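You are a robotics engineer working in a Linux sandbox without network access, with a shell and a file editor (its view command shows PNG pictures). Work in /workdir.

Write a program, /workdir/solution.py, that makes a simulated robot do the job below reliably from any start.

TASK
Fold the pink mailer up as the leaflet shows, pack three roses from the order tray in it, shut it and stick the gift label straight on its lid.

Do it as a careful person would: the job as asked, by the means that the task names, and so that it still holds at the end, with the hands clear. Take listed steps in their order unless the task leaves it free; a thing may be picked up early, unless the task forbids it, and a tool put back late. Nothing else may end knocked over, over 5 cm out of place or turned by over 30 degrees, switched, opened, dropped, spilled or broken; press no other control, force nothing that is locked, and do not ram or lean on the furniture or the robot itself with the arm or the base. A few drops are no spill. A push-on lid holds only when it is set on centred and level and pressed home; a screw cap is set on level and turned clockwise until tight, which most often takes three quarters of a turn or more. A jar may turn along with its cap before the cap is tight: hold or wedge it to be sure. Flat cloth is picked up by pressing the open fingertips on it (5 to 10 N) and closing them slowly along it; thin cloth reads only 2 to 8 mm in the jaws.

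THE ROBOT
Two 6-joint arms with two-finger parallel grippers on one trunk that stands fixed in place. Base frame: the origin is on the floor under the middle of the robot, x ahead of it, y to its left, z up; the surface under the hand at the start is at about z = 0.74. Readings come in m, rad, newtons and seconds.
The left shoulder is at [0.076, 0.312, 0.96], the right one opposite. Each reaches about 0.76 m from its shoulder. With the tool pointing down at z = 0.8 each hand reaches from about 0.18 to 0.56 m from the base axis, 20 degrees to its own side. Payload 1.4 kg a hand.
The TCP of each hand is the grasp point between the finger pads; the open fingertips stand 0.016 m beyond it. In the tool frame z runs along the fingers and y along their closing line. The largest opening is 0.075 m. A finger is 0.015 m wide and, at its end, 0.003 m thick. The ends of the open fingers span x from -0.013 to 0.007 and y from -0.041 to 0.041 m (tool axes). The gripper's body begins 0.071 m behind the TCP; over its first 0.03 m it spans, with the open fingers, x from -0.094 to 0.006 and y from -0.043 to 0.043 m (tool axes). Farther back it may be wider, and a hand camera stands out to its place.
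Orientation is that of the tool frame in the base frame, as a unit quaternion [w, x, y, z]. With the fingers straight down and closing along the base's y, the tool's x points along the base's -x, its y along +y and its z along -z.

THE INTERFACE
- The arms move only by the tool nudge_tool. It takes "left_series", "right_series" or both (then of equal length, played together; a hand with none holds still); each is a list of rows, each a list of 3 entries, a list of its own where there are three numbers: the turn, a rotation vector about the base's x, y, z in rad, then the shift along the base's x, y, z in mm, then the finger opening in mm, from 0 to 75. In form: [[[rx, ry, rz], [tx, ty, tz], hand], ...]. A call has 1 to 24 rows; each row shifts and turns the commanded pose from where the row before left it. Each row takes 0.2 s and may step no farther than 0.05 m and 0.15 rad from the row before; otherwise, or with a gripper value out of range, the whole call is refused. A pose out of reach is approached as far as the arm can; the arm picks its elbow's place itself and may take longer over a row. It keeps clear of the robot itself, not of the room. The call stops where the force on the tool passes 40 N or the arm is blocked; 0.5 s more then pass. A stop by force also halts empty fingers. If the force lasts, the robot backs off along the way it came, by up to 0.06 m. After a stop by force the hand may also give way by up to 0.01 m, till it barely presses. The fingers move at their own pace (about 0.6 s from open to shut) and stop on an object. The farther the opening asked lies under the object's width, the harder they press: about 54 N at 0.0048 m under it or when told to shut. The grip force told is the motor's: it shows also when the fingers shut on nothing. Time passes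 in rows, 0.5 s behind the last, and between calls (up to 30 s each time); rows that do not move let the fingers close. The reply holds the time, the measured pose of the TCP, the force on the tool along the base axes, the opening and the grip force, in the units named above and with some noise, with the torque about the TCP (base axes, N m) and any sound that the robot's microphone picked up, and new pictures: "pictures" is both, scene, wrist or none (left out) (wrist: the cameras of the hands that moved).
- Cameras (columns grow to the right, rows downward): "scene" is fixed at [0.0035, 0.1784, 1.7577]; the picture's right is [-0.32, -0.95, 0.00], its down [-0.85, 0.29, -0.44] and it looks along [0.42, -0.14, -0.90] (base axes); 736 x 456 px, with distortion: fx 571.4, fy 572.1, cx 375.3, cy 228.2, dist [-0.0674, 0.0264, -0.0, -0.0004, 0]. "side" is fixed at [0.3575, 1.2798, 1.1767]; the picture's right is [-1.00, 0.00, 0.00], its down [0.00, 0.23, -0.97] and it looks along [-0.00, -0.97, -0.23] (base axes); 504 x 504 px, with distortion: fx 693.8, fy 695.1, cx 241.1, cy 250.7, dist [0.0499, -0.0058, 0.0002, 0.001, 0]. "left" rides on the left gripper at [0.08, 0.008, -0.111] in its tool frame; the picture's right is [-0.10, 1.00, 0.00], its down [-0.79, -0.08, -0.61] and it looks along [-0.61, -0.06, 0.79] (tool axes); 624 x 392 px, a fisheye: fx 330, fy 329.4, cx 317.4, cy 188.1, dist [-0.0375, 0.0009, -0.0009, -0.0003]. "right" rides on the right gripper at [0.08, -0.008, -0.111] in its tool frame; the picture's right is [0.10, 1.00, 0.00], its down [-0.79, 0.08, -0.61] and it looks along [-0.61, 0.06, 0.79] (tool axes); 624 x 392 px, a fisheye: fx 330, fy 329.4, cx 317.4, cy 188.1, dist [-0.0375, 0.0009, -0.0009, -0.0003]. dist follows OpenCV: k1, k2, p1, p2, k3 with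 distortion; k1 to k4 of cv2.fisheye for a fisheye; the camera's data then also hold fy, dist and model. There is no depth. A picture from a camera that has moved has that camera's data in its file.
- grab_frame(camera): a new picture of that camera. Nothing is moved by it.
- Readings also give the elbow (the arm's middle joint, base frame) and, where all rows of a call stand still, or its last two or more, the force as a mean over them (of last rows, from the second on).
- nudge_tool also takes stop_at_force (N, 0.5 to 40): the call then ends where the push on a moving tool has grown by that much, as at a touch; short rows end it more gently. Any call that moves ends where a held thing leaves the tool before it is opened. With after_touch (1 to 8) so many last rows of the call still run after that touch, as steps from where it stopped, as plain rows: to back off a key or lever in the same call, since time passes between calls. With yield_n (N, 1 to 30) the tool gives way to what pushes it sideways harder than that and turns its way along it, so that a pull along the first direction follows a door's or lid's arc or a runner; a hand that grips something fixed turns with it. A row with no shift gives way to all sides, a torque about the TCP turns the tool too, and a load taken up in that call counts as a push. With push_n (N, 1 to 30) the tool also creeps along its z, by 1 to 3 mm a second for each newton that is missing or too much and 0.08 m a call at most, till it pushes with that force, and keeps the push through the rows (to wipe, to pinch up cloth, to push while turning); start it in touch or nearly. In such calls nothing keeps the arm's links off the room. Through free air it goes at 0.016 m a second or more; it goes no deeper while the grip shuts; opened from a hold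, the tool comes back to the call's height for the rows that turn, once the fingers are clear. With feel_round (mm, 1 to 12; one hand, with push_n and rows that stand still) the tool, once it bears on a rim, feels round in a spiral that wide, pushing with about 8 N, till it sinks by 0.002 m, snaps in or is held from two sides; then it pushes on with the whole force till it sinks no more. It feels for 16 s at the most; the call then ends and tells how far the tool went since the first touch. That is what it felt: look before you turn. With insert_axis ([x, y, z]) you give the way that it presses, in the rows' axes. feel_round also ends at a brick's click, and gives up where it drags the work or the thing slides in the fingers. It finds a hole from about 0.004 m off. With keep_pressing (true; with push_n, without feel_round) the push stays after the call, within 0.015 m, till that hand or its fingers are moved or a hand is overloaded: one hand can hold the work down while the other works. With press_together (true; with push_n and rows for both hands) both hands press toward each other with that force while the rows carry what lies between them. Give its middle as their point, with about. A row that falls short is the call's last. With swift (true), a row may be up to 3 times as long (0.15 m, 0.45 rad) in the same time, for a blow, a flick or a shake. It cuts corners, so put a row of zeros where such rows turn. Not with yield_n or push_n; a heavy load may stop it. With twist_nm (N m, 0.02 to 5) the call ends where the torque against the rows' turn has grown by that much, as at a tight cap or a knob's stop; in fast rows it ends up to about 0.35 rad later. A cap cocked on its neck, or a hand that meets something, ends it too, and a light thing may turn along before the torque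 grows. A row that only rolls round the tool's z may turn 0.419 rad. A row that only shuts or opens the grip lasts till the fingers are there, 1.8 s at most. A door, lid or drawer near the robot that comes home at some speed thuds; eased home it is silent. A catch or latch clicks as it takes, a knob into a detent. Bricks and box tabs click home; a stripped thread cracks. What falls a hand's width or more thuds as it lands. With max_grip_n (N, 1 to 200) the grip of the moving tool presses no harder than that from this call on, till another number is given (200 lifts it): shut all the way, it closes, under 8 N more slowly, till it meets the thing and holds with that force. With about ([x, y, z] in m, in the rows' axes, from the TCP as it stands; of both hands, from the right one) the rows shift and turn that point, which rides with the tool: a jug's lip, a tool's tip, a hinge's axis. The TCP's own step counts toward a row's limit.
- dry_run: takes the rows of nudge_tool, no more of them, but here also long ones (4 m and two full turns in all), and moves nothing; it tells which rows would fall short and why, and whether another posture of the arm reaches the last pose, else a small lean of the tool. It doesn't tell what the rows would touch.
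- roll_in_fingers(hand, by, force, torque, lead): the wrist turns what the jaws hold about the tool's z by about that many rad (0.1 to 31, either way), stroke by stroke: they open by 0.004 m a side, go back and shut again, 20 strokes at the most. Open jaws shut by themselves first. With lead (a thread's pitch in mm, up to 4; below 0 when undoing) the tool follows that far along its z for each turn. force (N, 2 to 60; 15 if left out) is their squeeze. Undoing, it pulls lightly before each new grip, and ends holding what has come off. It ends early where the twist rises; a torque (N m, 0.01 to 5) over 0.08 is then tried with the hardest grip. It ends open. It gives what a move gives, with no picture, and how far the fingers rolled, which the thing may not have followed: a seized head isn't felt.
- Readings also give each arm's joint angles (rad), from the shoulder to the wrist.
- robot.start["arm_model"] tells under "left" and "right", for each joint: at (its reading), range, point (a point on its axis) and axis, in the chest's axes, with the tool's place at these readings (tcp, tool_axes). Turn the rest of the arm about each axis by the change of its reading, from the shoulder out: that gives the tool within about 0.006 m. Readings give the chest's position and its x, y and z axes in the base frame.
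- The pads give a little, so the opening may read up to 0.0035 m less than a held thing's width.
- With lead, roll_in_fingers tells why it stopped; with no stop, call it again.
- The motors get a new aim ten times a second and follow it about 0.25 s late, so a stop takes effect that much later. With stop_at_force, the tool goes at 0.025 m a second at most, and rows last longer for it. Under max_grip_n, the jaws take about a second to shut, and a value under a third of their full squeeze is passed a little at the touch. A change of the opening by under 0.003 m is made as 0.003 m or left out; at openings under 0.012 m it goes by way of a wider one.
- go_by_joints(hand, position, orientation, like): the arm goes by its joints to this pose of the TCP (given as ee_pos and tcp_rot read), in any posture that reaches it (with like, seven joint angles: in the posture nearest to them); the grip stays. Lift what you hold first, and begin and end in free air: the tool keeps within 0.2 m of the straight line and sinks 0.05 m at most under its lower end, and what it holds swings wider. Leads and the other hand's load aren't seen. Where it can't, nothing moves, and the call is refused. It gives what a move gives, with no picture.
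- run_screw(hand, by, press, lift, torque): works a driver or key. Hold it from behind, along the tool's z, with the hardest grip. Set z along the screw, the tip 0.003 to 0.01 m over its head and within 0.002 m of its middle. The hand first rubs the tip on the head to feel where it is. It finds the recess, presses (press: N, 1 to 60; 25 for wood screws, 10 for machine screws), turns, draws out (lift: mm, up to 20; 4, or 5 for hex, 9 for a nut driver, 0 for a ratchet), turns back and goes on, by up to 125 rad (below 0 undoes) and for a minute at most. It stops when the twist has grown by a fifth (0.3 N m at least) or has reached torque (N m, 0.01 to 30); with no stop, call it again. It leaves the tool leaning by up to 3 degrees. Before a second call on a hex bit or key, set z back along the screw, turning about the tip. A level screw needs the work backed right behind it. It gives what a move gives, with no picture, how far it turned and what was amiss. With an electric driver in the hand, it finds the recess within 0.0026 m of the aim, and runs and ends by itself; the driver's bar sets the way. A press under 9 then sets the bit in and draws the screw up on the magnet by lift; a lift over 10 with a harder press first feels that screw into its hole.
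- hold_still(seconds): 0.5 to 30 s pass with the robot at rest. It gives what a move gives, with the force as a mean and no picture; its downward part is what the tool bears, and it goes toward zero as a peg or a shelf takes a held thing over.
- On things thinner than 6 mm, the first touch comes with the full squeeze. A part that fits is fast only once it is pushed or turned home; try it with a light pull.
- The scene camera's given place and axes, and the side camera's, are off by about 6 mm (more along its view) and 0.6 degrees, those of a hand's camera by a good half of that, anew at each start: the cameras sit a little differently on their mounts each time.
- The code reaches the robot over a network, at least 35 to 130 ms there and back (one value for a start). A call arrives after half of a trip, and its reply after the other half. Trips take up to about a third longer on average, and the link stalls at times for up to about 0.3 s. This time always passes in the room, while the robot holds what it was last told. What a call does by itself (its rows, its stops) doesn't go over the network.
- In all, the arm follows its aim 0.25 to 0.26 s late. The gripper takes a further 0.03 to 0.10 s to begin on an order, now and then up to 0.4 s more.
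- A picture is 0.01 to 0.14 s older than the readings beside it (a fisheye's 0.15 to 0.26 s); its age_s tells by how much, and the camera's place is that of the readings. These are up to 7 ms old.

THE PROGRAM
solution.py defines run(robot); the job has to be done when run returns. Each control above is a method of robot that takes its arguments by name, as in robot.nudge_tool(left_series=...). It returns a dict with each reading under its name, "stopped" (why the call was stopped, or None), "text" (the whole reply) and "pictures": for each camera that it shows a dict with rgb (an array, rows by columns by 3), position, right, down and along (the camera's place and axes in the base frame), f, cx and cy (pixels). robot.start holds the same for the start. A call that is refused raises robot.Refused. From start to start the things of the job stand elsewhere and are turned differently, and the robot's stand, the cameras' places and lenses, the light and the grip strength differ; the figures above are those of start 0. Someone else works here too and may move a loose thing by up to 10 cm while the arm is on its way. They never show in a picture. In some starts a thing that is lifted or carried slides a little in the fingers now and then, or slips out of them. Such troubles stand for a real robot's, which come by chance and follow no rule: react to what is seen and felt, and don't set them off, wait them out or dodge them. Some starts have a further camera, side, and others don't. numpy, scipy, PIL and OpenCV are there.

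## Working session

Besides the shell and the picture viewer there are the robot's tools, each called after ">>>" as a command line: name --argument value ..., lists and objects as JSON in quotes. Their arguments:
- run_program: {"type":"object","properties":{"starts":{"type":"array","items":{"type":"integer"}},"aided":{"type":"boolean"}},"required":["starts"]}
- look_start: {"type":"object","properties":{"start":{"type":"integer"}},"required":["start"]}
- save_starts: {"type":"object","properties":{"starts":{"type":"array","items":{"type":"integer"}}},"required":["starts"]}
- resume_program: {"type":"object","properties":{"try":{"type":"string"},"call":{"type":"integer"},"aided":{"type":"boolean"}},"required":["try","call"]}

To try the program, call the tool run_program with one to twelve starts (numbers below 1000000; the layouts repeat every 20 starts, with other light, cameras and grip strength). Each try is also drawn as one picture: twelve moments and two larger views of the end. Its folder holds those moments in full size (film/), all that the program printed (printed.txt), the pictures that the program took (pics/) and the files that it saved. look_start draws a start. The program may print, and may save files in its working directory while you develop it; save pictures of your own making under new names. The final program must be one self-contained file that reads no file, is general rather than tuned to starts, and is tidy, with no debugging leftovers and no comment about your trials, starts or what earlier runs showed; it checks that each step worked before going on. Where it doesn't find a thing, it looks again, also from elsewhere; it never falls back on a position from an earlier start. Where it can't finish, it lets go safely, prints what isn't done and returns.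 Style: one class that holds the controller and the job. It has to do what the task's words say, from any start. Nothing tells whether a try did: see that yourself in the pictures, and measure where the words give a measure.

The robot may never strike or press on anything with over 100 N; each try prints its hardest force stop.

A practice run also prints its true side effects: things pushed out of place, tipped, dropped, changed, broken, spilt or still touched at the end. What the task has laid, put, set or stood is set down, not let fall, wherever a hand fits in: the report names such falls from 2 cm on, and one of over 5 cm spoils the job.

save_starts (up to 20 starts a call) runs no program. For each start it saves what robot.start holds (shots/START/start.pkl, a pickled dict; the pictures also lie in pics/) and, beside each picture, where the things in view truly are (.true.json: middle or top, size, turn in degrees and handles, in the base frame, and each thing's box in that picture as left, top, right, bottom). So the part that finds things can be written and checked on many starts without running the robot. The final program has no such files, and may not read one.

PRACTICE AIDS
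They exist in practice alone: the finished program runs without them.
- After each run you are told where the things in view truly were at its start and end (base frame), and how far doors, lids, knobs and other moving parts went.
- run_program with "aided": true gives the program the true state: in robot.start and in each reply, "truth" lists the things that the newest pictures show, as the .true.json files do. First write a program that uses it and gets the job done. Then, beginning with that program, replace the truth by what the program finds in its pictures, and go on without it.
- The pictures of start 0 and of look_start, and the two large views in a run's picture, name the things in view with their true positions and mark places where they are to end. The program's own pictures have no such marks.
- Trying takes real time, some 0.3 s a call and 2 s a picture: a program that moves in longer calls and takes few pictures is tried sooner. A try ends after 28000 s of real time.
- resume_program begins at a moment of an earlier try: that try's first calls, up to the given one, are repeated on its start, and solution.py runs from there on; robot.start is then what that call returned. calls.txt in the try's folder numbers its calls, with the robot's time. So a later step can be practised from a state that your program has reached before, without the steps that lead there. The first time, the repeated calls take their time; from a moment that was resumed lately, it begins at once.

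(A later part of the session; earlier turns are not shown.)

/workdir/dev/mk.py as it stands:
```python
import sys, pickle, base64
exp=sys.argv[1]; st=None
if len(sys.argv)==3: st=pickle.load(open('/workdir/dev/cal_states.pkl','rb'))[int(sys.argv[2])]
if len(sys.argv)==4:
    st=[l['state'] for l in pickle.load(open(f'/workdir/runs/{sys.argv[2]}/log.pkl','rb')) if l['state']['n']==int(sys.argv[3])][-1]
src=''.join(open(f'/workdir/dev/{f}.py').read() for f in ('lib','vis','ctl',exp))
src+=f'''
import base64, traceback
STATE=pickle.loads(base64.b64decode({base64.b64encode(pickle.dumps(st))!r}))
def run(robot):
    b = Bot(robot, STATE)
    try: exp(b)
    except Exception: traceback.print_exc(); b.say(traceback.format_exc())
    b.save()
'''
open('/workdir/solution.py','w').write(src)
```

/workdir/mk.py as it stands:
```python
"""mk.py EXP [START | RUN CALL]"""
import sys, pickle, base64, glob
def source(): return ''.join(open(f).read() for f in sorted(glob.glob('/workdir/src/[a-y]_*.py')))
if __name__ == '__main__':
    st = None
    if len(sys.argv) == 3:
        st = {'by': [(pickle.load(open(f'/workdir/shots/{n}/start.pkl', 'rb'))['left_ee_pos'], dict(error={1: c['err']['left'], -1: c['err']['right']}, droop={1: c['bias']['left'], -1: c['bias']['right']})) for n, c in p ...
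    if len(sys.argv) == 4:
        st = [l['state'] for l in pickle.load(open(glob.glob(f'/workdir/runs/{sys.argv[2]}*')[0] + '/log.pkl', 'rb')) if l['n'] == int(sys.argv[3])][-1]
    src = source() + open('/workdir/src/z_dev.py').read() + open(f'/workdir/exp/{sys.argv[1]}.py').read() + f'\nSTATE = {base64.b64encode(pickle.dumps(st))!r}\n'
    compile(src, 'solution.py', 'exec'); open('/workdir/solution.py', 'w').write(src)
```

```bash
cd /workdir && cat src/f_fold.py src/z_dev.py
```

```text
    # ------------------------------------------------------------------ paths for folding

    @staticmethod
    def unit(degrees):
        return np.cos(np.radians(degrees)), np.sin(np.radians(degrees))

    def turned(self, way, axis, angle, pivot):
        """This Way, turned about an axis of the mailer's frame through the pivot."""
        frame = self.rot(2, self.yaw)
        turn, pivot = frame @ self.rot(axis, np.radians(angle)) @ frame.T, self.to_base(pivot)
        return way._replace(point=pivot + turn @ (way.point - pivot), axes=turn @ way.axes, force=turn @ way.force)

    def swung(self, way, end, angle):
        """This Way, turned along with the front or back wall."""
        return self.turned(way, 1, -end * angle, (54 * end, 0, 1.5))

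    @staticmethod
    def eased(way, rise=0., speed=6):
        """This Way without its force, and higher by so many mm."""
        return way._replace(point=way.point + [0, 0, rise / 1000], force=np.zeros(3), speed=speed)

    def path_press(self, side, u, v, turn, push):
        return [self.at(side, (u, v, 80), turn), self.at(side, (u, v, 14), turn), self.at(side, (u, v, 3), turn, speed=4),
                self.at(side, (u, v, 3), turn, force=(0, 0, -push), speed=4)]

    def release(self, side, rise=90):
        way = self.way[side]
        self.go(side, self.eased(way), self.eased(way, 12), self.eased(way, rise, 25))

    def path_pry_ear(self, side, force=8.5):
        """One fingertip pushes on the cut edge of the flat back ear and takes it up by friction."""
        turn, u = (0, 0, 12), 77

        def edge(angle, push, lift, radius=49.5):
            c, s = self.unit(angle)
            return self.at(side, (u, 85 + radius * c, radius * s), turn, 50,
                           (0, -push * c - lift * s, lift * c - push * s), 1, 4)
        return [self.at(side, (u, 142, 70), turn, 50, finger=1), self.at(side, (u, 142, 12), turn, 50, finger=1),
                edge(0, 0, -2, 57), *(edge(0, force * share, -2) for share in (.12, .25, .45, .6, .8, 1, 1)),
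                *(edge(angle, np.interp(angle, (20, 50), (force, 6)), min(2, angle / 9)) for angle in range(4, 56, 4)),
                edge(45, 2, 1), self.at(side, (u, 142, 35), turn, 50, finger=1, speed=8)]

    def path_grip_ear(self, side, angle, back=8):
        """The outer finger slides down behind the lifted back ear and stands it up; then the fingers shut on it."""
        def pad(angle, out, depth, gap=40, push=2.5, off=0.):
            (c, s), (co, so) = self.unit(angle), self.unit(out)
            way = self.at(side, (72, 85 + 49.5 * c + 1.5 * s - depth * so + off, 49.5 * s - depth * co),
                          (0, 0, out), gap, (0, -push * s, push * c), 1, 5)
            return way._replace(axes=way.axes @ self.rot(1, np.radians(back)))
        depth = min(20, 49.5 * self.unit(angle)[1] - 1)
        return [pad(angle, 25, depth, push=0, off=8), pad(angle, 25, depth, push=0),
                *(pad(angle + (60 - angle) * share, 25, depth + (28 - depth) * share) for share in (.25, .5, .75, 1)),
                pad(65, 25, 28, 26, 1), pad(65, 25, 28, 14, 1), pad(65, 25, 28, 0, 1, -1.5)]

    def path_flatten_ear(self, side):
        """The shut fingers press the back ear flat again."""
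        def tip(angle, push, off=4):
            point = self.spot(('ear', BACK, LEFT), (78, 118, off), {('ear', BACK, LEFT): angle})
            return self.at(side, point, (0, -20, 0), 0, (0, 0, -push), speed=8)
        return [self.eased(tip(45, 0, 12), 45, 25), tip(45, 0, 12), tip(20, 2), tip(-8, 3), tip(15, 0),
                self.eased(tip(15, 0), 70, 25)]

    def path_turn_lid_over(self, side, start, back=-25):
        """The shut fingers go under the lifted tuck's side, swing the lid right over onto the base and press it."""
        def tip(angle, v=50, push=1., speed=16):
            c, s = self.unit(angle)
            radius, share = np.interp(angle, (85, 130), (180, 92)), np.clip(angle / 100, 0, 1)
            force = np.array([-s, -1.6 * (1 - share), c]) - 0.6 * (85 < angle < 150) * np.array([c, 0, s])
            return self.at(side, (54 + radius * c + 3 * s, v - 25 * share ** 3, 3 + radius * s),
                           (0, back * (1 - share), np.interp(angle, (110, 170), (45, 15))), 0,
                           push * 270 / radius * force, speed=speed)
        return [tip(start + 15, 135, 0, 30), tip(start - 6, 115, 0, 20), tip(start - 6, 65, 0),
                tip(start + 3, 55, 0.6, 6), *(tip(angle) for angle in np.linspace(start + 12, 168, 14)),
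                tip(176, push=3, speed=5)]

    def on_wall(self, side, angle, gap=0, height=25, push=0, tilt=0, speed=12):
        """The Way at which the fingers straddle the front wall; the base may be tilted about the back crease."""
        way = self.at(side, (-54, 30 + 0.7 * height, height), (-90, 0, 35), gap, speed=speed)
        way, (c, s) = self.swung(way, FRONT, angle - 90), self.unit(tilt)
        return way._replace(point=way.point + self.to_base((108 - 108 * c, 0, 108 * s)) - self.origin,
                            force=np.array([0., 0., -push]))

    def on_lid(self, side, angle, v=40, radius=135, push=0., speed=10):
        """The Way at which the shut fingers touch the inside of the lid, in line with the back wall."""
        c, s = self.unit(angle)
        return self.at(side, (54 + radius * c - 5 * s, v, radius * s + 5 * c), (0, -35 + (90 - angle) / 4, 35),
                       force=(push * s, 0, -push * c), speed=speed)

    def path_fold_ear(self, side, end, goal=162, radius=34):
        """The shut fingers push a standing wall's ear round its crease, toward the wall's inner face."""
        ear, wall = ('ear', end, LEFT), self.fold['wall', end]
        stages = (-25, 0, 25, 50, 100, 150)
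        turns = {BACK: [(5, 5, 38), (5, 5, 40), (5, -3, 42), (15, -13, 40), (45, -30, 30), (50, -40, 25)],
                 FRONT: [(30, 5, 15), (30, 0, 15), (30, -8, 15), (35, -15, 15), (35, -22, 15), (10, -17, 15)]}[end]
        walls = {BACK: (wall, 88, 90, 90, 90, 88), FRONT: [wall] * 6}[end]

        def tip(angle, push=0.3, radius=radius, speed=8):
            *turn, lean = [np.interp(angle, stages, column) for column in (*np.transpose(turns), walls)]
            point, ahead = self.spot(ear, [(80 * end, 85 + radius, -4), (80 * end, 85 + radius, -3)],
                                     {ear: angle, ('wall', end): lean})
            return self.at(side, point, turn, 0, (ahead - point - [0, 0, angle > 100]) * push, speed=speed)
        start = self.fold['ear', end, side]
        return [self.eased(tip(start - 15, 0, 90), 60, 30), tip(start - 20, 0, 72, 20), tip(start - 28, 0, speed=15),
                *(tip(angle) for angle in np.linspace(start, goal, 10)), tip(goal, 1.5), tip(goal, 1.5),
                tip(goal * .75, 0), tip(goal * .45, 0), tip(goal * .3, 0, 60), self.eased(tip(goal * .3, 0, 90), 60, 25)]

    def path_roll(self, side, back=-25, u=-12):
        """The shut fingers raise a lifted side flap and roll it over; they open, straddle it and pinch it home."""
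        def pad(v, z, out, gap, force=(0, 0), speed=6):
            return self.at(side, (u, v, z), (0, back, out), gap, (0, *force), -1, speed)

        def on_flap(angles, radius, out, gap, push, inward=0.):
            fold = {(part, LEFT): angle for part, angle in zip(('outer', 'top', 'inner'), angles)}
            _, v, z = self.spot(('inner', LEFT), (0, 152.1 + radius, -3), fold)
            c, s = self.unit(sum(angles))
            return pad(v, z, out, gap, (-push * s - inward, push * c))
        start = np.array([15, 0, 0])
        path = [pad(222, 70, 30, 0, speed=30), pad(215, 10, 30, 0, speed=12), pad(203, 10, 30, 0, (-1, 0)),
                pad(202, 12, 30, 0, (-2, 0.5))]
        path += [on_flap(start + share * ([80, 35, 10] - start), 42, 30 - 15 * share, 0, 1, 1.5 - 1.5 * share)
                 for share in np.linspace(.15, 1, 6)]
        path += [on_flap(angles, 37, out, 56, 3, 1) for angles, out in
                 (((88, 35, 12), 13), ((90, 40, 20), 11), ((90, 45, 30), 8), ((90, 50, 40), 5))]
        path += [pad(50, 45, 0, 56, (0, -5), 5), pad(52, 20, 0, 56, (2, -3), 5)]
        path += [pad(85 - gap / 2, 20, 0, gap, (0, -2), 5) for gap in (46, 38, 30, 22, 15, 0)]
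        return path

    def path_right_wall(self, side, goal=102):
        """The shut fingers reach behind the tuck and push the standing lid and back wall forward."""
        def tip(angle, v=45, speed=12):
            return self.at(side, self.spot('lid', (232, v, -4), {('wall', BACK): angle}), (60, 5, 40), speed=speed)
        start = self.fold['wall', BACK] - 14
        return [self.eased(tip(start, 170), 40, 30), self.eased(tip(start), 15, 20), tip(85), tip(goal, speed=6),
                tip(goal), tip(72, speed=8), self.eased(tip(72, 170), 20, 25)]

    def aside(self, side):
        """A hand's waiting place, clear of the mailer however it is folded."""
        return self.at(side, (10, 205, 180), (10, 0, 25))

    def path_fold_wing(self, side):
        """One of the open fingers pushes the upright lid's wing right round; then both pinch it against the lid."""
        wing = ('wing', LEFT)

        def pad(angle, gap=70, push=1., radius=36, speed=8):
            lid = self.fold['lid'] + np.interp(angle, (-10, 10, 40, 80), (0, 8, 8, 0))
            at, ahead = self.spot(wing, [(162, 76.4 + radius, -4), (162, 76.4 + radius, -3)], {wing: angle, 'lid': lid})
            return self.at(side, at, (90, 0, 50), gap, (ahead - at) * push, 1, speed)
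        return [pad(-20, push=0, radius=90, speed=30), pad(-35, push=0, speed=15), pad(0, push=0.5),
                *(pad(angle, push=np.interp(angle, (45, 90), (1.6, 1))) for angle in range(15, 136, 15)),
                pad(145, 52), pad(152, 36), pad(160, 22), pad(170, 12), pad(188, 0, 0)]

    def on_tuck(self, side, lid, tuck, gap=0, radius=33, speed=10):
        """The Way at which the fingers straddle the tuck from its tip."""
        way = self.at(side, (0, 0, 0), (90, 0, 30), gap, speed=speed)
        way = self.turned(way, 1, 90 - self.fold['wall', BACK] - lid - tuck, (0, 0, 0))
        return way._replace(point=self.to_base(self.spot('tuck', (215.5 + radius, 25 * side, 1.5),
                                                         {'lid': lid, 'tuck': tuck})))

    def on_wing(self, side, angle, gap=0, out=35, draw=0, speed=10):
        """The Way at which the fingers straddle a wing of the upright lid, or are drawn back from there."""
        c, s = self.unit(out)
        way = self.turned(self.at(side, (0, 0, 0), (-90, 0, out), gap, speed=speed), 2, side * angle, (0, 0, 0))
        way = self.turned(way, 1, 90 - self.fold['wall', BACK] - self.fold['lid'], (0, 0, 0))
        point = (170 + draw * c, side * (108 + draw * s), 1.5)
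        return way._replace(point=self.to_base(self.spot(('wing', side), point, {('wing', side): angle})))

    def on_ridge(self, side, lid, tuck, gap, push=0., off=1., radius=27, speed=6):
        """The Way at which the front fingertip bears on the tuck's outer face, with the other one behind the lid."""
        point = self.spot('tuck', (215.5 + radius, 8, -off), {'lid': lid, 'tuck': tuck})
        c, s = self.unit(lid)
        return self.at(side, point, (-90, min(0, 37 - lid), 30), gap, (push * s, 0, -push * c), -1, speed)

import pickle, base64, traceback, time
np.set_printoptions(precision=3, suppress=True, linewidth=200)
TN = {'front wall': ('wall', FRONT), 'back wall': ('wall', BACK), 'lid': 'lid'}
for _s, _n in NAME.items():
    TN.update({_n + ' front ear': ('ear', FRONT, _s), _n + ' back ear': ('ear', BACK, _s), _n + ' outer wall': ('outer', _s), _n + ' wall top': ('top', _s), _n + ' inner wall': ('inner', _s), _n + ' lid wing': ('wing', _s)})
SHORT = {v: ''.join(w[0] for w in k.split()) for k, v in TN.items()}; SHORT['tuck'] = 'tk'
class Spy:
    def __init__(s, robot, dev): s.__dict__.update(r=robot, d=dev)
    def __getattr__(s, name):
        f = getattr(s.r, name)
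        if name in ('start', 'Refused'): return f
        def call(**kw):
            o = f(**kw); s.d.n += 1; s.d.note(o)
            if name != 'dry_run':
                extra = [l for l in o['text'].split('\n') if not l.startswith(('t:', 'left_', 'right_', 'chest', 'stops so far', 'left joints', 'right joints'))]
                if extra and name != 'grab_frame': s.d.say('   !!', str(extra)[:300])
            return o
        return call
class Dev(Packer):
    def __init__(s, robot, state):
        s.txt = open('log.txt', 'w'); s.n = 0; s.log = []; s.true = {}; s.shown = {}; s.things = {}
        super().__init__(robot); s.robot = Spy(robot, s)
        if state: s.__dict__.update(state)
        s.note(robot.start)
    def say(s, *a): print(*a, file=s.txt, flush=True)
    def note(s, o):
        roses = []
        for t in o.get('truth') or []:
            s.things[t['name']] = t
            if t['name'] == 'rose': roses.append(t)
            if 'now' in t and t['name'].startswith('pink mailer '): s.true[TN.get(t['name'][12:], 'tuck')] = t['now']
        if roses: s.things['roses'] = roses
        if o.get('truth'):
            s.last_truth = o['truth']; T = {t['name'][12:]: t for t in o['truth'] if t['name'].startswith('pink mailer')}
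            m = T.get('')
            if m and abs(m['tilt']) < 2:
                y = np.radians(m['yaw'] + 90); U = np.array([np.cos(y), np.sin(y), 0])
                def uz(n): p = (np.array(T[n]['pivot']) - m['centre']) * 1000; return complex(p @ U, p[2])
                if 'back wall' not in T:
                    for n in ('left back ear', 'right back ear', 'lid'):
                        if n in T: s.true['wall', BACK] = np.degrees(np.angle(uz(n) - 54))
                if 'front wall' not in T:
                    for n in ('left front ear', 'right front ear'):
                        if n in T: s.true['wall', FRONT] = np.degrees(np.angle(-np.conj(uz(n) + 54)))
                if 'lid' not in T:
                    w = np.exp(1j * np.radians(s.true.get(('wall', BACK), 0)))
                    for n in ('left lid wing', 'right lid wing', 'tuck flap'):
                        if n in T: s.true['lid'] = np.degrees(np.angle((uz(n) - 54 - 57.3 * w) / w))
    def news(s):
        now = {SHORT[k]: round(v) for k, v in s.true.items()}
        m = s.things.get('pink mailer')
        if m: now['box'] = (*np.round(s.to_mailer(np.array(m['centre']))[:2]).astype(int).tolist(), round(m['yaw'] + 90 - np.degrees(s.yaw)), m['tilt'])
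        out = ' '.join(f'{k}={v}' for k, v in sorted(now.items()) if s.shown.get(k, 0) != v); s.shown = now
        return out
    def state(s): return pickle.loads(pickle.dumps({k: ({a: tuple(b) for a, b in v.items()} if k == 'way' else v) for k, v in s.__dict__.items() if k not in ('robot', 'reply', 'log', 'txt')}))
    def mark(s, tag, **kw): s.log.append(dict(tag=tag, n=s.n, state=s.state(), reply={k: v for k, v in s.reply.items() if k != 'pictures'}, **kw))
    def move(s, paths, hold=0, tag='', **options):
        if not tag:
            low = {}; fold = {**s.fold, **s.true}
            for st in s.sample(paths):
                for h, w in st.items():
                    B = s.balls(h, s.posture(h, w)[0], w.gap)
                    for k in CREASES: low[SHORT[k]] = min(low.get(SHORT[k], 99), round(s.off_panel(B, k, fold)))
            tag = 'near(' + ' '.join(f'{k}:{v}' for k, v in low.items() if v < 10) + ')'
        ok = super().move(paths, hold, **options); t = s.news()
        for h, p in paths.items():
            tip = s.tip(h); r = lambda x: np.round(x).astype(int).tolist()
            s.say(f"{s.n} {tag} {NAME[h][0]} {r(tip)} d={r(tip - s.to_mailer(p[-1].point))} F={r(np.array(s.reply[NAME[h] + '_contact_force']) @ s.rot(2, s.yaw))} g={s.gap(h):.1f} {t}".replace(', ', ',')); t = ''
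        s.mark(tag); return ok
    def snap(s, cam, tag='snap'):
        o = s.robot.grab_frame(camera=cam); s.say(s.n, 'snap', cam, s.news()); s.mark(tag, pictures=dict(o['pictures'])); return o
    def sync(s):
        T = {t['name']: t for t in s.last_truth}; m = T.get('pink mailer') or s.things['pink mailer']
        K = {'front wall': (-54, 0), 'back wall': (54, 0), 'left outer wall': (0, 88.3), 'right outer wall': (0, -88.3)}
        a = [(0, 0)]; b = [m['centre'][:2]]
        for k, v in K.items():
            if 'pink mailer ' + k in T: a.append(v); b.append(T['pink mailer ' + k]['pivot'][:2])
        a = np.array(a) / 1000 @ [1, 1j]; b = np.array(b) @ [1, 1j]
        y = np.angle(np.sum((b - b.mean()) * np.conj(a - a.mean())) + 0.003 * np.exp(1j * np.radians(m['yaw'] + 90)))
        c = b.mean() - a.mean() * np.exp(1j * y)
        s.origin, s.yaw = np.array([c.real, c.imag, 0.74]), y; s.fold.update(s.true)
def run(robot):
    st = pickle.loads(base64.b64decode(STATE))
    if st and 'by' in st: st = min(st['by'], key=lambda x: np.linalg.norm(np.subtract(x[0], robot.start['left_ee_pos'])))[1]
    if st and 'way' in st: st['way'] = {k: Way(*v) for k, v in st['way'].items()}
    b = Exp(robot, st)
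    if st and 'way' not in st:
        for h in NAME: b.restart_path(h)
    try: b.exp()
    except Exception: b.say(traceback.format_exc())
    pickle.dump(b.log, open('log.pkl', 'wb'))
```

```bash
cd /workdir && for f in x8 x9 x13 x14 x15 x16 x17 x18; do echo "#### $f"; cat exp/$f.py; done
```

```text
#### x8
class Exp(Dev):
    def exp(s):
        s.sync(); h = LEFT; o = RIGHT; W = ('wall', BACK); K = ('ear', BACK, h)
        def go(h, *P, **k):
            if not s.go(h, *P, pictures='wrist', **k): raise RuntimeError
        go(h, s.at(h, (60, 180, 150)))
        go(o, *s.path_press(o, 25, 15, (0, -20, 30), 20))
        P = s.path_pry_ear(h); go(h, *P[:2]); go(h, *P[2:-2], tag='pry'); go(h, *P[-2:], tag='free')
        P = s.path_grip_ear(h, s.true[K]); go(h, *P, hold=3, tag='grip'); g = s.eased(P[-1], speed=12)
        go(h, *[s.swung(g, BACK, a) for a in range(7, 57, 7)], tag='raise')
        g = s.swung(g, BACK, 27); go(h, g, g._replace(gap=40, point=g.point + [0, .015 * h, 0]), s.eased(g._replace(gap=40, point=g.point + [-.02, .03 * h, 0]), 60, 15), tag='off')
#### x9
class Exp(Dev):
    def exp(s):
        h = RIGHT; o = LEFT; W = ('wall', BACK)
        def go(h, *P, **k):
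            if not s.go(h, *P, pictures='wrist', **k): raise RuntimeError
        def tip(a, r, n, t, speed=6):
            c, sn = s.unit(a)
            return s.at(h, (54 + r * c + 3 * sn, 25, 3 + r * sn), (0, 0, 25), 0, n * np.array([-sn, 0, c]) - t * np.array([c, 0, sn]), speed=speed)
        s.reply = s.robot.hold_still(seconds=10)
        go(h, tip(148, 54, 4, 0), tip(135, 56, 1, 0), tip(110, 75, 0, -1, 12), s.at(h, (70, 40, 120), (0, 0, 45), speed=15), s.at(h, (85, 60, 170), (0, 0, 45)), s.at(h, (85, 160, 170), (0, 0, 45)), s.aside(h), tag='back')
        s.release(o, 120); go(o, s.at(o, (0, 230, 220))); s.sync(); w = s.true[W]
        go(h, s.on_lid(h, w + 18, 160, 190, speed=25), s.on_lid(h, w + 18, 0, 190, speed=25))
        for a in (80, 65, 50, 35, 25): go(h, s.on_lid(h, a, 0, 190, push=.3), tag='tip%d' % a)
        h, o = o, h; t = s.things['pink mailer']['tilt']
        go(o, s.at(o, (150, 100, 220), (-30, -10, 35)), s.on_wall(o, t, 60, 110, tilt=t, speed=30), s.on_wall(o, t, 60, 80, tilt=t, speed=25), s.on_wall(o, t, 60, tilt=t), tag='straddle')
        go(o, s.on_wall(o, t, tilt=t), hold=4, tag='grip')
        go(o, *[s.on_wall(o, t + (90 - t) * x, push=3 + 7 * (x == 1), tilt=t * (1 - x)) for x in np.linspace(.1, 1, 10)], tag='down')
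        s.sync()
        P = s.path_fold_ear(h, BACK)
        go(h, s.aside(h), *P[:3]); go(h, *P[3:9], tag='ear')
        for p in P[9:14]: go(h, p, tag='ear')
        go(h, p, hold=15, tag='ear'); go(h, *P[15:], s.aside(h), tag='ear out')
#### x13
class Exp(Dev):
    def exp(s):
        h = LEFT; o = RIGHT; W = ('wall', BACK)
        def go(h, *P, **k):
            if not s.go(h, *P, pictures='wrist', **k): raise RuntimeError
        s.snap('side')
        t = s.things['pink mailer']['tilt']; c, sn = s.unit(t)
        d = s.to_mailer(np.array(s.things['pink mailer']['centre'])) - [54 - 54 * c, 0, 54 * sn]; s.say('off', d, t, s.true)
        s.origin = s.to_base([d[0], d[1], 0]); z = d[2]
        up = lambda w, k=1: w._replace(point=w.point + [0, 0, k * z / 1000])
        go(o, up(s.on_wall(o, t, 60, 70, tilt=t)), up(s.on_wall(o, t, 60, tilt=t)), tag='straddle')
        go(o, up(s.on_wall(o, t, tilt=t)), hold=4, tag='grip')
        if s.gap(o) < 1: return
        go(o, *[up(s.on_wall(o, t + (90 - t) * x, push=3 + 7 * (x == 1), tilt=t * (1 - x)), 1 - x) for x in np.linspace(.1, 1, 10)], tag='down')
        s.snap('side'); s.sync(); s.say(s.origin, s.yaw)
#### x14
class Exp(Dev):
    def exp(s):
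        h = LEFT; o = RIGHT; W = ('wall', BACK)
        def go(h, *P, **k):
            if not s.go(h, *P, pictures='wrist', **k): raise RuntimeError
        go(h, s.aside(h)); s.sync()
        for end in (BACK, FRONT):
            P = s.path_fold_ear(h, end)
            go(h, *P[:3]); go(h, *P[3:9], tag='ear'); go(h, *P[9:12], tag='ear'); go(h, *P[12:15], hold=15, tag='ear'); go(h, *P[15:], s.aside(h), tag='ear out')
        s.snap('side')
#### x15
class Exp(Dev):
    def follow(s, h, P, limit=20, tag='f', gain=.7):
        c = np.zeros(3)
        for p in P:
            s.go(h, p._replace(point=p.point + c), tag=tag + str(np.round(c * 1000).astype(int).tolist()), pictures='wrist')
            c = c + gain * (p.point - s.to_base(s.tip(h))); c *= min(1, limit / 1000 / np.linalg.norm(c))
    def exp(s):
        h = LEFT; o = RIGHT; W = ('wall', BACK)
        def go(h, *P, **k):
            if not s.go(h, *P, pictures='wrist', **k): raise RuntimeError
        s.sync(); end = BACK
        P = s.path_fold_ear(h, end, radius=27)
        go(h, *P[:3]); s.follow(h, P[3:13] + [P[12]]); go(h, s.way[h], hold=15, tag='hold'); go(h, *P[15:], s.aside(h), tag='ear out')
        s.snap('side')
#### x16
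class Exp(Dev):
    def exp(s):
        h = LEFT; o = RIGHT; W = ('wall', BACK)
        def go(h, *P, **k):
            if not s.go(h, *P, pictures='wrist', **k): s.move({h: P[-1:], o: [hold]}, pictures='wrist', **k)
        s.sync(); hold = s.swung(s.way[o], FRONT, -3); go(o, hold, tag='87')
        def tip(a, v=100, speed=12): return s.at(h, s.spot('lid', (185, v, -4), {W: a}), (0, 5, 45), speed=speed)
        go(h, tip(60, 170, 30), tip(60), tag='behind')
        for a in (92, 95, 98):
            go(h, tip(80), tip(a, speed=6), tag='nudge'); go(h, tip(75, speed=8), tag='back')
            if s.true[W] > 86: break
        go(h, tip(75, 170), s.aside(h), tag='away')
        s.sync(); P = s.path_roll(h, -33, -12)
        go(h, P[0])
        go(o, s.turned(hold._replace(force=hold.force * .3, speed=4), 0, 7 * h, (0, 88 * o, 0)), tag='tilt')
        go(h, *P[1:3], tag='under')
        s.move({h: [P[3]], o: [hold._replace(speed=4)]}, pictures='wrist', tag='level')
        for a, b in ((4, 10), (10, 14), (14, 15), (15, 16), (16, 19), (19, 23)):
            go(h, *P[a:b], tag='roll%d' % b)
        go(h, P[-1], hold=5, tag='hold')
        s.snap('side')
#### x17
class Exp(Dev):
    def exp(s):
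        h = LEFT; o = RIGHT; W = ('wall', BACK)
        def go(h, *P, **k):
            if not s.go(h, *P, pictures='wrist', **k): s.move({h: P[-1:], o: [hold]}, pictures='wrist', **k)
        hold = s.way[o]; s.sync()
        def w(z, gap=0, f=0, turn=(90, -15, 15), speed=15): return s.at(h, (-5, 85, z), turn, gap, (0, 0, -f), speed=speed)
        go(h, w(80, 45, turn=(0, -33, 0)), w(85), w(66), max_grip_n=200)
        for f in (1, 3, 6, 10, 15, 22): go(h, w(61, f=f, speed=4), tag='press%d' % f)
        go(h, w(62), w(90), s.aside(h)); s.snap('side')
#### x18
class Exp(Dev):
    def exp(s):
        W = ('wall', BACK)
        def go(h, *P, **k):
            if not s.go(h, *P, pictures='wrist', **k): s.move({h: P[-1:], o: [hold]}, pictures='wrist', **k)
        s.sync(); o = RIGHT; h = LEFT; hold = s.way[o]
        def w(z, gap, f=0, speed=25): return s.at(h, (-5, 85, z), (0, -33, 0), gap, (0, 0, -f), speed=speed)
        go(h, s.at(h, (-30, 180, 150), (0, -33, 10)), w(90, 40), w(28, 40, speed=12)); go(h, w(28, 0), hold=4, tag='grip')
        go(o, s.eased(hold)._replace(gap=30), hold=2, tag='open'); go(o, s.on_wall(o, 88, 30, 100), s.aside(o))
        hold = w(28, 0, 8); h, o = o, h; go(o, hold, tag='push'); s.sync()
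        for end in (BACK, FRONT):
            P = s.path_fold_ear(h, end, radius=30)
            go(h, *P[:3]); go(h, *P[3:9], tag='ear'); go(h, *P[9:12], tag='ear'); go(h, *P[12:15], hold=15, tag='ear'); go(h, *P[15:], s.aside(h), tag='ear out')
        s.sync(); P = s.path_roll(h, -33, -12)
        go(h, P[0])
        go(o, s.turned(hold._replace(force=hold.force * .3, speed=4), 0, 7 * h, (0, 88 * o, 0)), tag='tilt')
        go(h, *P[1:3], tag='under')
        s.move({h: [P[3]], o: [hold._replace(speed=4)]}, pictures='wrist', tag='level')
        for a, b in ((4, 10), (10, 14), (14, 15), (15, 16), (16, 19), (19, 23)):
            go(h, *P[a:b], tag='roll%d' % b)
        go(h, P[-1], hold=10, tag='hold')
        go(h, s.at(h, (-12, 85, 20), (0, -33, 0), 25), hold=3, tag='open')
```

```bash
cd /workdir && for f in x21 x22 x23; do echo "#### $f"; cat exp/$f.py; done; cat off.py opt.py
```

```text
#### x21
class Exp(Dev):
    def exp(s):
        h = LEFT; W = ('wall', BACK)
        def go(h, *P, **k):
            if not s.go(h, *P, pictures='wrist', **k): raise RuntimeError
        hold = s.way[h]; s.sync()
        go(h, s.eased(hold)); go(h, s.eased(hold, 3)._replace(gap=30), hold=2, tag='open'); go(h, s.at(h, (-30, 85, 90), (0, -33, 0), 30), s.at(h, (-40, 180, 140), (0, -30, 10), 30), s.aside(h))
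        R = [s.to_mailer(np.array(r['centre'])) for r in s.things['roses']]; s.say(R)
        def w(u, v, z, spin, lean, gap, speed=25):
            A = s.rot(2, s.yaw + np.radians(spin)) @ s.rot(1, -np.radians(lean)) @ DOWN
            return Way(s.to_base((u, v, z + 33)) + A @ [.006, 0, .014], A, gap, np.zeros(3), 0, speed)
        for r, sp, (u, v, spin, lean) in zip(R, (0, 30, -10), ((25, 0, 0, 45), (-3, -43, -115, 25), (-3, 43, -65, 25))):
            go(h, w(*r[:2], 80, sp, lean, 64), w(*r[:2], 4, sp, lean, 64, 12), tag='down'); go(h, w(*r[:2], 4, sp, lean, 0), hold=8, max_grip_n=10, tag='grip')
            go(h, w(*r[:2], 80, sp, lean, 0, 15), w(-40, 130, 80, spin, lean, 0), w(u - 15, v, 78, spin, lean, 0)); s.say([(x['centre'], x['tilt']) for x in s.things['roses']])
            go(h, w(u - 5, v, 55, spin, lean, 0, 10), w(u, v, 2, spin, lean, 0, 8)); go(h, w(u, v, 2, spin, lean, s.gap(h) + 7), hold=2, tag='open'); g = s.opening[h]
            go(h, w(u - 5, v, 60, spin, lean, g, 10), w(-40, 130, 80, spin, lean, g)); s.say([(s.to_mailer(np.array(x['centre'])).round(), x['tilt']) for x in s.things['roses']])
        go(h, s.aside(h), max_grip_n=200)
#### x22
class Exp(Dev):
    def exp(s):
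        def go(h, *P, **k):
            if not s.go(h, *P, pictures='wrist' if 'tag' in k else 'none', **k): raise RuntimeError
        def w(h, z, gap, f=0, speed=25, u=-22): return s.at(h, (u, 85, z), (0, -38, 0), gap, (0, 0, -f), speed=speed)
        def hold(h):
            go(h, s.at(h, (-60, 180, 130), (0, -38, 10)), w(h, 85, 26, u=-40), w(h, 38, 26, speed=12)); go(h, w(h, 38, 0), w(h, 38, 0), w(h, 38, 0), w(h, 38, 0), w(h, 38, 0, 8), tag='hold')
        def free(h):
            go(h, w(h, 38, 0)); go(h, w(h, 38, 26), w(h, 38, 26), w(h, 85, 26, u=-40), s.at(h, (-60, 180, 130), (0, -38, 10)), s.aside(h))
        def wing(h):
            T = lambda a, g=0, d=0, **k: s.on_wing(h, a, g, 45, d, **k)
            go(h, T(0, 50, 90, speed=25), T(0, 50)); go(h, T(0), hold=4, tag='grip')
            go(h, *[T(a) for a in (15, 30, 45, 60, 75)], hold=10, tag='75')
            go(h, T(60), T(38), T(38, 30), T(38, 30, 80), s.aside(h), tag='off'); s.sync()
            P = s.path_fold_wing(h)
            go(h, P[0], s.eased(P[2], speed=15), *P[4:], hold=4, tag='pinch')
            go(h, s.eased(P[13]), s.eased(P[10]), s.eased(P[6]), s.at(h, (52, 170, 110), (90, 0, 50), 70), s.aside(h), tag='off'); s.sync()
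        s.sync(); hold(RIGHT); wing(LEFT); hold(LEFT); free(RIGHT); s.sync(); h = RIGHT
        T = lambda *a, **k: s.on_tuck(h, *a, **k)
        go(h, s.at(h, (40, 150, 250), (70, -15, 30)), T(0, 5, 60, 80, 25), T(0, 0, 60)); go(h, T(0, 0), hold=4, tag='grip')
        go(h, *[T(0, a) for a in (15, 30, 45, 60)], T(-15, 85), T(-35, 115), hold=40, tag='115')
        go(h, T(-25, 85), T(-15, 60), T(-15, 60, 40), T(-15, 60, 40, 80), s.at(h, (0, 150, 230), (70, -35, 30)), s.aside(h), tag='off'); s.sync()
        wing(RIGHT); s.snap('side')
#### x23
class Exp(Dev):
    def exp(s):
        def go(h, *P, **k):
            if not s.go(h, *P, pictures='wrist' if 'tag' in k else 'none', **k): raise RuntimeError
        def w(h, z, gap, f=0, speed=25, u=-22): return s.at(h, (u, 85, z), (0, -38, 0), gap, (0, 0, -f), speed=speed)
        def free(h):
            go(h, w(h, 38, 0)); go(h, w(h, 38, 26), w(h, 38, 26), w(h, 85, 26, u=-40), s.at(h, (-60, 180, 130), (0, -38, 10)), s.at(h, (0, 260, 200)))
        s.sync(); free(LEFT); h = RIGHT; s.snap('side'); s.sync(); l = s.fold['lid']; t = s.fold['tuck']
        R = lambda *a, **k: s.on_ridge(h, *a, **k)
        go(h, s.at(h, (20, 150, 225), (-45, -25, 20), 45), s.at(h, (30, 0, 220), (-90, -25, 30), 45), R(l, t, 45, off=6, speed=12))
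        for a in ((l, t, 45, 1), (5, 90, 45, 2), (15, 110, 45, 2), (30, 113, 45, 2), (35, 113, 30, 1), (50, 113, 30, 0), (62, 113, 30), (68, 113, 30), (74, 113, 30)):
            go(h, R(*a), tag=str(a)); s.snap('side')
"""offline helpers: from off import *"""
import sys, pickle, json, glob, io
sys.path.insert(0, '/workdir')
import mk
exec(mk.source(), globals())
np.set_printoptions(precision=1, suppress=True, linewidth=200)
class Fake:
    class Refused(Exception): pass
    def __init__(s, n): s.start = pickle.load(open(f'/workdir/shots/{n}/start.pkl', 'rb'))
def bot(x=.35, y=0, yaw=0, n=5):
    b = Packer(Fake(n)); b.origin = np.array([x, y, .74]); b.yaw = np.radians(yaw); return b
def setfold(b, **kw):
    for k in CREASES:
        n = k if isinstance(k, str) else k[0]
        if n == 'wall': n = 'front' if k[1] == FRONT else 'back'
        if n in kw: b.fold[k] = kw[n]
def chk(b, tag, ways, fold=None, lim=12):
    B = {}; out = tag
    for h, w in ways.items():
        q, m = b.posture(h, w); B[h] = b.balls(h, q, w.gap)
        far = np.linalg.norm(B[h][0] - w.point, axis=1) > 0.008; F = (B[h][0][far], B[h][1][far])
        near = {(k if isinstance(k, str) else k[0] + ''.join('+' if x > 0 else '-' for x in k[1:])): round(d) for k in CREASES if (d := b.off_panel(F, k, {**b.fold, **(fold or {})})) < lim}
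        out += f' | {NAME[h][0]} reach={m:.0f} trunk={b.off_thing(B[h], TRUNK):.0f} table={1000 * (F[0][:, 2] - F[1] - .74).min():.0f} q={np.round(np.degrees(q)).astype(int).tolist()} {near}'
    if len(B) == 2: out += f' | apart={b.apart(B[1], B[-1]):.0f}'
    print(out.replace(', ', ',').replace("'", '').replace(': ', ':'))
def score(b, h, w, fold, skip=(), other=None, detail=False, cap=12):
    q, m = b.posture(h, w); B = b.balls(h, q, w.gap)
    far = np.linalg.norm(B[0] - w.point, axis=1) > 0.022; F = (B[0][far], B[1][far])
    d = dict(reach=m - 8, trunk=b.off_thing(B, TRUNK) + 5, table=1000 * (F[0][:, 2] - F[1] - .74).min() - 3)
    if other is not None: d['apart'] = b.apart(B, b.balls(-h, b.posture(-h, other)[0], other.gap))
    if min(d.values()) < -5 and not detail: return min(d.values())
    for k in CREASES:
        if k not in skip: d[k] = b.off_panel(F, k, {**b.fold, **fold})
    if detail: return {k: round(v) for k, v in d.items() if v < cap}
    return min(cap, min(d.values()))
def search(tag, cases, ref=(0, 0, 0), spins=range(-120, 61, 30), backs=range(-50, 21, 10), outs=range(-10, 61, 10), cap=12):
    """cases: list of f(turn)->(b,h,w,fold,skip,other)"""
    R = []
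    for t in product(spins, backs, outs):
        sc = cap
        for c in cases:
            sc = min(sc, score(*c(t), cap=cap))
            if sc < -5: break
        R.append((round(sc), -np.linalg.norm((np.array(t) - ref) * [.5, 1, 1]), t))
    R.sort(reverse=True); print(tag, [(r[0], r[2]) for r in R[:5]], sum(r[0] >= R[0][0] for r in R), [score(*c(R[0][2]), detail=True, cap=cap) for c in cases][:2]); return R[0][2]
def truth(n):
    T = {}
    for f in glob.glob(f'/workdir/shots/{n}/pics/*.true.json'):
        j = json.load(open(f)); j = j['things'] if isinstance(j, dict) else j
        for t in j: T[(t['name'], *np.round(t['centre'], 2)) if t['name'] == 'rose' else t['name']] = t
    return T
"""vectorised orientation search"""
from off import *
def Rm(v): return Rotation.from_rotvec(v).as_matrix()
def grid(spins=range(-120, 106, 15), backs=range(-45, 46, 5), outs=range(-20, 56, 5)): return np.array(list(product(spins, backs, outs)), float)
def clear(b, h, point, G, gap=0, finger=0, fold=None, touch=(), other=None, things=(), skip=(), near=.022, slack=12):
    """clearances for all turns G; touch: panels that the fingertip works on"""
    r = np.radians(G); Z = np.zeros(len(G))
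    A = b.rot(2, b.yaw) @ Rm(np.c_[-h * r[:, 2], r[:, 1], Z]) @ Rm(np.c_[Z, Z, h * r[:, 0]]) @ DOWN
    p = b.to_base(np.array(point, float) * [1, h, 1]); tcp = p - A @ [0, h * finger * gap / 2000, .016]
    q = b.solve(h, tcp, A)
    T = Rm(np.c_[Z, Z, q[:, 0]]); Y = lambda a: T @ Rm(np.c_[Z, a, Z])
    up = b.shoulder(h) + T @ [.02, 0, 0]; el = up + Y(q[:, 1]) @ [0, 0, .264]; fo = el + Y(q[:, 1] + q[:, 2] - np.pi / 2) @ [.245, 0, .06]
    P = Y(q[:, 1] + q[:, 2] + q[:, 3] - np.pi); wr = fo - .074 * P[:, :, 2]
    miss = np.linalg.norm(wr + A @ TOOL - tcp, axis=1)
    f = FINGER + [0, gap / 2, 0, 0]; H = np.vstack([f, f * [1, -1, 1, 1], HAND]) / 1000
    C = tcp[:, None] + np.einsum('nij,kj->nki', A, H[:, :3] * [1, 1, -1] + [0, 0, .016])
    C = np.concatenate([C, (wr + .065 * P[:, :, 0])[:, None], np.linspace(fo, el, 6, axis=1)], 1); R = np.r_[H[:, 3], [.038] * 7]
    far = np.linalg.norm(C[0] - p, axis=1) > near
    d = dict(reach=115 * np.minimum((q - JOINT_LOW).min(1), (JOINT_HIGH - q).min(1)) - 1000 * miss - 4)
    def off(t, m=slice(None)): return 1000 * (b.off_block((C[:, m] - t[0]) @ b.rot(2, t[1]), t[2]) - R[m]).min(1)
    d['trunk'] = off(TRUNK) - 8; d['table'] = 1000 * (C[:, far, 2] - R[far] - .74).min(1)
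    for i, t in enumerate(things): d['thing%d' % i] = off(t)
    if other is not None:
        O = b.balls(-h, b.posture(-h, other)[0], other.gap)
        d['apart'] = np.min([1000 * (np.linalg.norm(C - o, axis=2) - R - ro).min(1) for o, ro in zip(*O)], 0) - 3
    M = b.to_mailer(C); F = {**b.fold, **(fold or {})}
    for k in CREASES:
        if k in skip: continue
        turn, shift = b.frame(k, F); m = far if k in touch else slice(None); X = (M[:, m] - shift) @ turn
        o = cv2.convexHull(OUTLINE[k].astype(np.float32))[:, 0].astype(float); e = np.roll(o, -1, 0) - o; n = np.c_[e[:, 1], -e[:, 0]]; n /= np.linalg.norm(n, axis=1)[:, None]
        n *= np.sign(((o - o.mean(0)) * n).sum(1))[:, None]
        a = (X[..., :2] @ n.T - (o * n).sum(1)).max(-1); c = np.abs(X[..., 2] - 1.5) - 1.5
        dist = np.hypot(np.maximum(a, 0), np.maximum(c, 0)) + np.minimum(np.maximum(a, c), 0)
        d[k] = (dist - 1000 * R[m]).min(1) + (slack if k in touch else 0)
    return d
def nm(k): return k if isinstance(k, str) else k[0] + ''.join('+' if x > 0 else '-' for x in k[1:])
def dp(tag, steps, G, cap=12, smooth=.002, ref=None, wref=.0005):
    """steps: list of (label, [clear dicts])"""
    S = [np.min([np.min(list(d.values()), 0) for d in ds], 0) for _, ds in steps]
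    cost = [np.maximum(cap - s, 0) ** 1.5 + (0 if ref is None else wref * (((G - ref) * [.4, 1, 1]) ** 2).sum(1)) for s in S]
    D = smooth * (((G[:, None] - G).astype(np.float32) * np.float32([.6, 1, 1])) ** 2).sum(2) if len(S) > 1 else None
    acc = cost[0]; back = []
    for c in cost[1:]:
        t = D + acc.astype(np.float32); back.append(t.argmin(1)); acc = t.min(1) + c
    i = [acc.argmin()]
    for bk in back[::-1]: i.append(bk[i[-1]])
    print(tag)
    for (l, ds), k, s in zip(steps, i[::-1], S): print('  ', l, G[k].astype(int).tolist(), round(s[k]), low(ds, k, cap))
def low(ds, k, cap=12):
    w = {}
    for d in ds:
        for a, v in d.items():
            if v[k] < cap: w[nm(a)] = min(w.get(nm(a), 99), round(v[k]))
    return str(w).replace("'", '').replace(': ', ':')
def thing(b, u, v, z, h=1):
    """block given by ranges in the mailer's frame"""
    lo, hi = np.array([u[0], v[0], 0.]), np.array([u[1], v[1], z]); return (b.to_base((lo + hi) / 2 * [1, h, 1]), b.yaw, np.abs(hi - lo) / 2000)
```

View /workdir/start0/pics/000_scene.png

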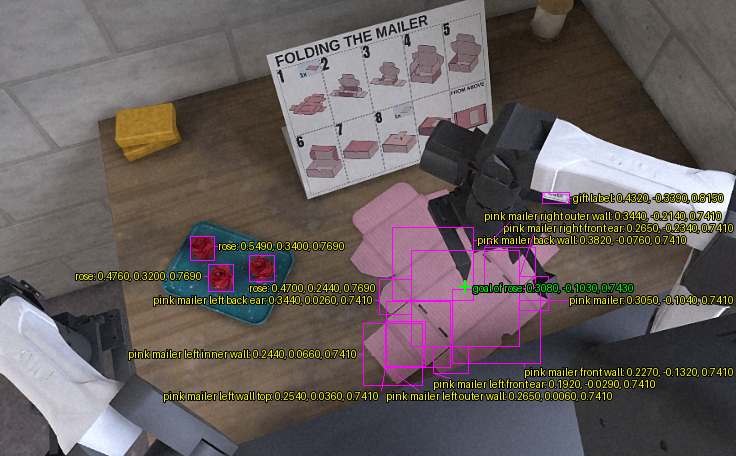

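```bash
cd /workdir && ./lg 1; ls runs | tail -5; C=4 S=0.6 ./mo side 12; cat runs/059*/log.txt | cut -c1-250
```

```text
061_start5
196 near(fw:6 lfe:-6 low:-6 lwt:-5 liw:-5) l [-28,86,37] d=[-6,1,-1] F=[-3,1,5] g=8.7 
197 near(fw:7 low:7 lwt:9 liw:8) l [-1,260,198] d=[-1,0,-2] F=[-5,-1,-1] g=0.0 
198 snap side 
199 near(tk:3) r [58,-7,185] d=[4,1,1] F=[-8,-3,-2] g=44.9 
200 (-8.5,64.7,45,1) r [52,-11,176] d=[0,-3,-3] F=[7,4,2] g=44.9 tk=73
201 snap side 
202 (5,90,45,2) r [24,-11,165] d=[3,-3,2] F=[5,2,4] g=44.9 bw=91 l=3 tk=88
203 snap side tk=89
204 (15,110,45,2) r [8,-11,154] d=[2,-3,7] F=[5,1,5] g=44.9 l=13 tk=102
205 snap side 
206 (30,113,45,2) r [-8,-10,133] d=[6,-2,3] F=[4,2,3] g=44.9 l=12 tk=118
207 snap side 
208 (35,113,30,1) r [-1,-9,130] d=[19,-1,6] F=[5,3,3] g=30.3 box=(-2,1,0,0) l=15 tk=132
209 snap side 
   !! ['stopped in row 5 (right hand): the held thing left the tool; the commanded pose is now the measured one']
210 (50,113,30,0) r [-6,-6,122] d=[28,2,20] F=[-1,0,2] g=30.1 box=(-8,2,1,0) l=27
Traceback (most recent call last):
  File "solution.py", line 637, in run
    try: b.exp()
         ~~~~~^^
  File "solution.py", line 651, in exp
    go(h, R(*a), tag=str(a)); s.snap('side')
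    ~~^^^^^^^^^^^^^^^^^^^^^^
  File "solution.py", line 643, in go
    if not s.go(h, *P, pictures='wrist' if 'tag' in k else 'none', **k): raise RuntimeError
                                                                         ^^^^^^^^^^^^^^^^^^
RuntimeError

057_start5
058_start5
059_start5
060_start5
061_start5
160 near(fw:8 row:7 rwt:9 riw:7) r [-21,-88,37] d=[1,-3,-1] F=[-1,1,2] g=26.2 box=(0,0,0,0) fw=89
161 hold r [-21,-84,37] d=[1,1,-1] F=[-1,0,12] g=8.7 riw=100 rwt=81
163 near() l [54,111,117] d=[-4,3,0] F=[-1,2,1] g=49.6 l=-1
164 grip l [57,110,116] d=[-1,2,-1] F=[1,3,3] g=2.0 box=(-1,0,0,0) bw=90 l=-4 llw=0
166 75 l [23,86,117] d=[-5,1,-2] F=[-4,3,0] g=2.0 box=(-1,0,1,0) l=-3 llw=74
168 off l [8,206,178] d=[-2,1,-2] F=[-5,-1,-1] g=0.0 bw=89 l=-1 llw=40
170 pinch l [49,49,107] d=[-7,9,-2] F=[-5,3,1] g=6.5 box=(0,0,0,1) bw=90 llw=172 riw=99
172 off l [6,205,178] d=[-4,0,-2] F=[5,1,2] g=0.0 box=(0,0,0,0) l=-2 llw=93
173 near(fw:7 low:7 lwt:9 liw:8 llw:6) l [-28,91,37] d=[-6,6,-1] F=[-3,2,1] g=26.4 bw=89
174 hold l [-29,84,36] d=[-7,-1,-2] F=[-4,-1,10] g=8.7 box=(0,1,0,0) l=0 liw=100
175 near(fw:7 rfe:-3 row:-6 rwt:-4 riw:-5) r [-20,-84,37] d=[2,1,-1] F=[1,4,0] g=8.7 
176 near(fw:7 row:7 rwt:9 riw:8) r [13,-205,177] d=[3,0,-3] F=[-5,0,-2] g=0.0 bw=90 l=-2 lwt=81 riw=98
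177 near() r [52,-27,197] d=[-3,-2,1] F=[1,1,1] g=60.0 box=(0,0,0,0)
178 grip r [56,-25,195] d=[1,0,-1] F=[-1,2,1] g=2.2 box=(2,1,1,0) l=0 lwt=80 tk=1
181 115 r [81,-24,153] d=[-1,1,3] F=[-4,-3,5] g=2.0 box=(2,3,1,0) bw=86 l=-25 lwt=81 tk=110
183 off r [12,-205,180] d=[2,0,0] F=[-5,-2,-2] g=0.0 box=(1,3,0,0) bw=89 l=-12 liw=99
185 near() r [71,-109,118] d=[2,-1,2] F=[1,-1,2] g=49.8 box=(0,0,0,0)
186 grip r [69,-109,116] d=[0,-1,0] F=[-2,-2,4] g=2.0 
188 75 r [38,-86,123] d=[0,-2,0] F=[-4,-5,0] g=2.0 box=(1,0,0,0) bw=90 l=-13 rlw=74 tk=65
190 off r [10,-206,178] d=[0,-1,-2] F=[-5,0,0] g=0.0 bw=89 l=-12 rlw=40
192 pinch r [56,-45,113] d=[-10,-5,5] F=[-7,-6,5] g=6.6 box=(3,2,1,0) l=-1 rlw=172
194 off r [11,-206,180] d=[1,-1,0] F=[5,1,0] g=0.0 box=(2,2,1,0) l=-8 rlw=94
195 snap side box=(0, 0, 0, 0)
```

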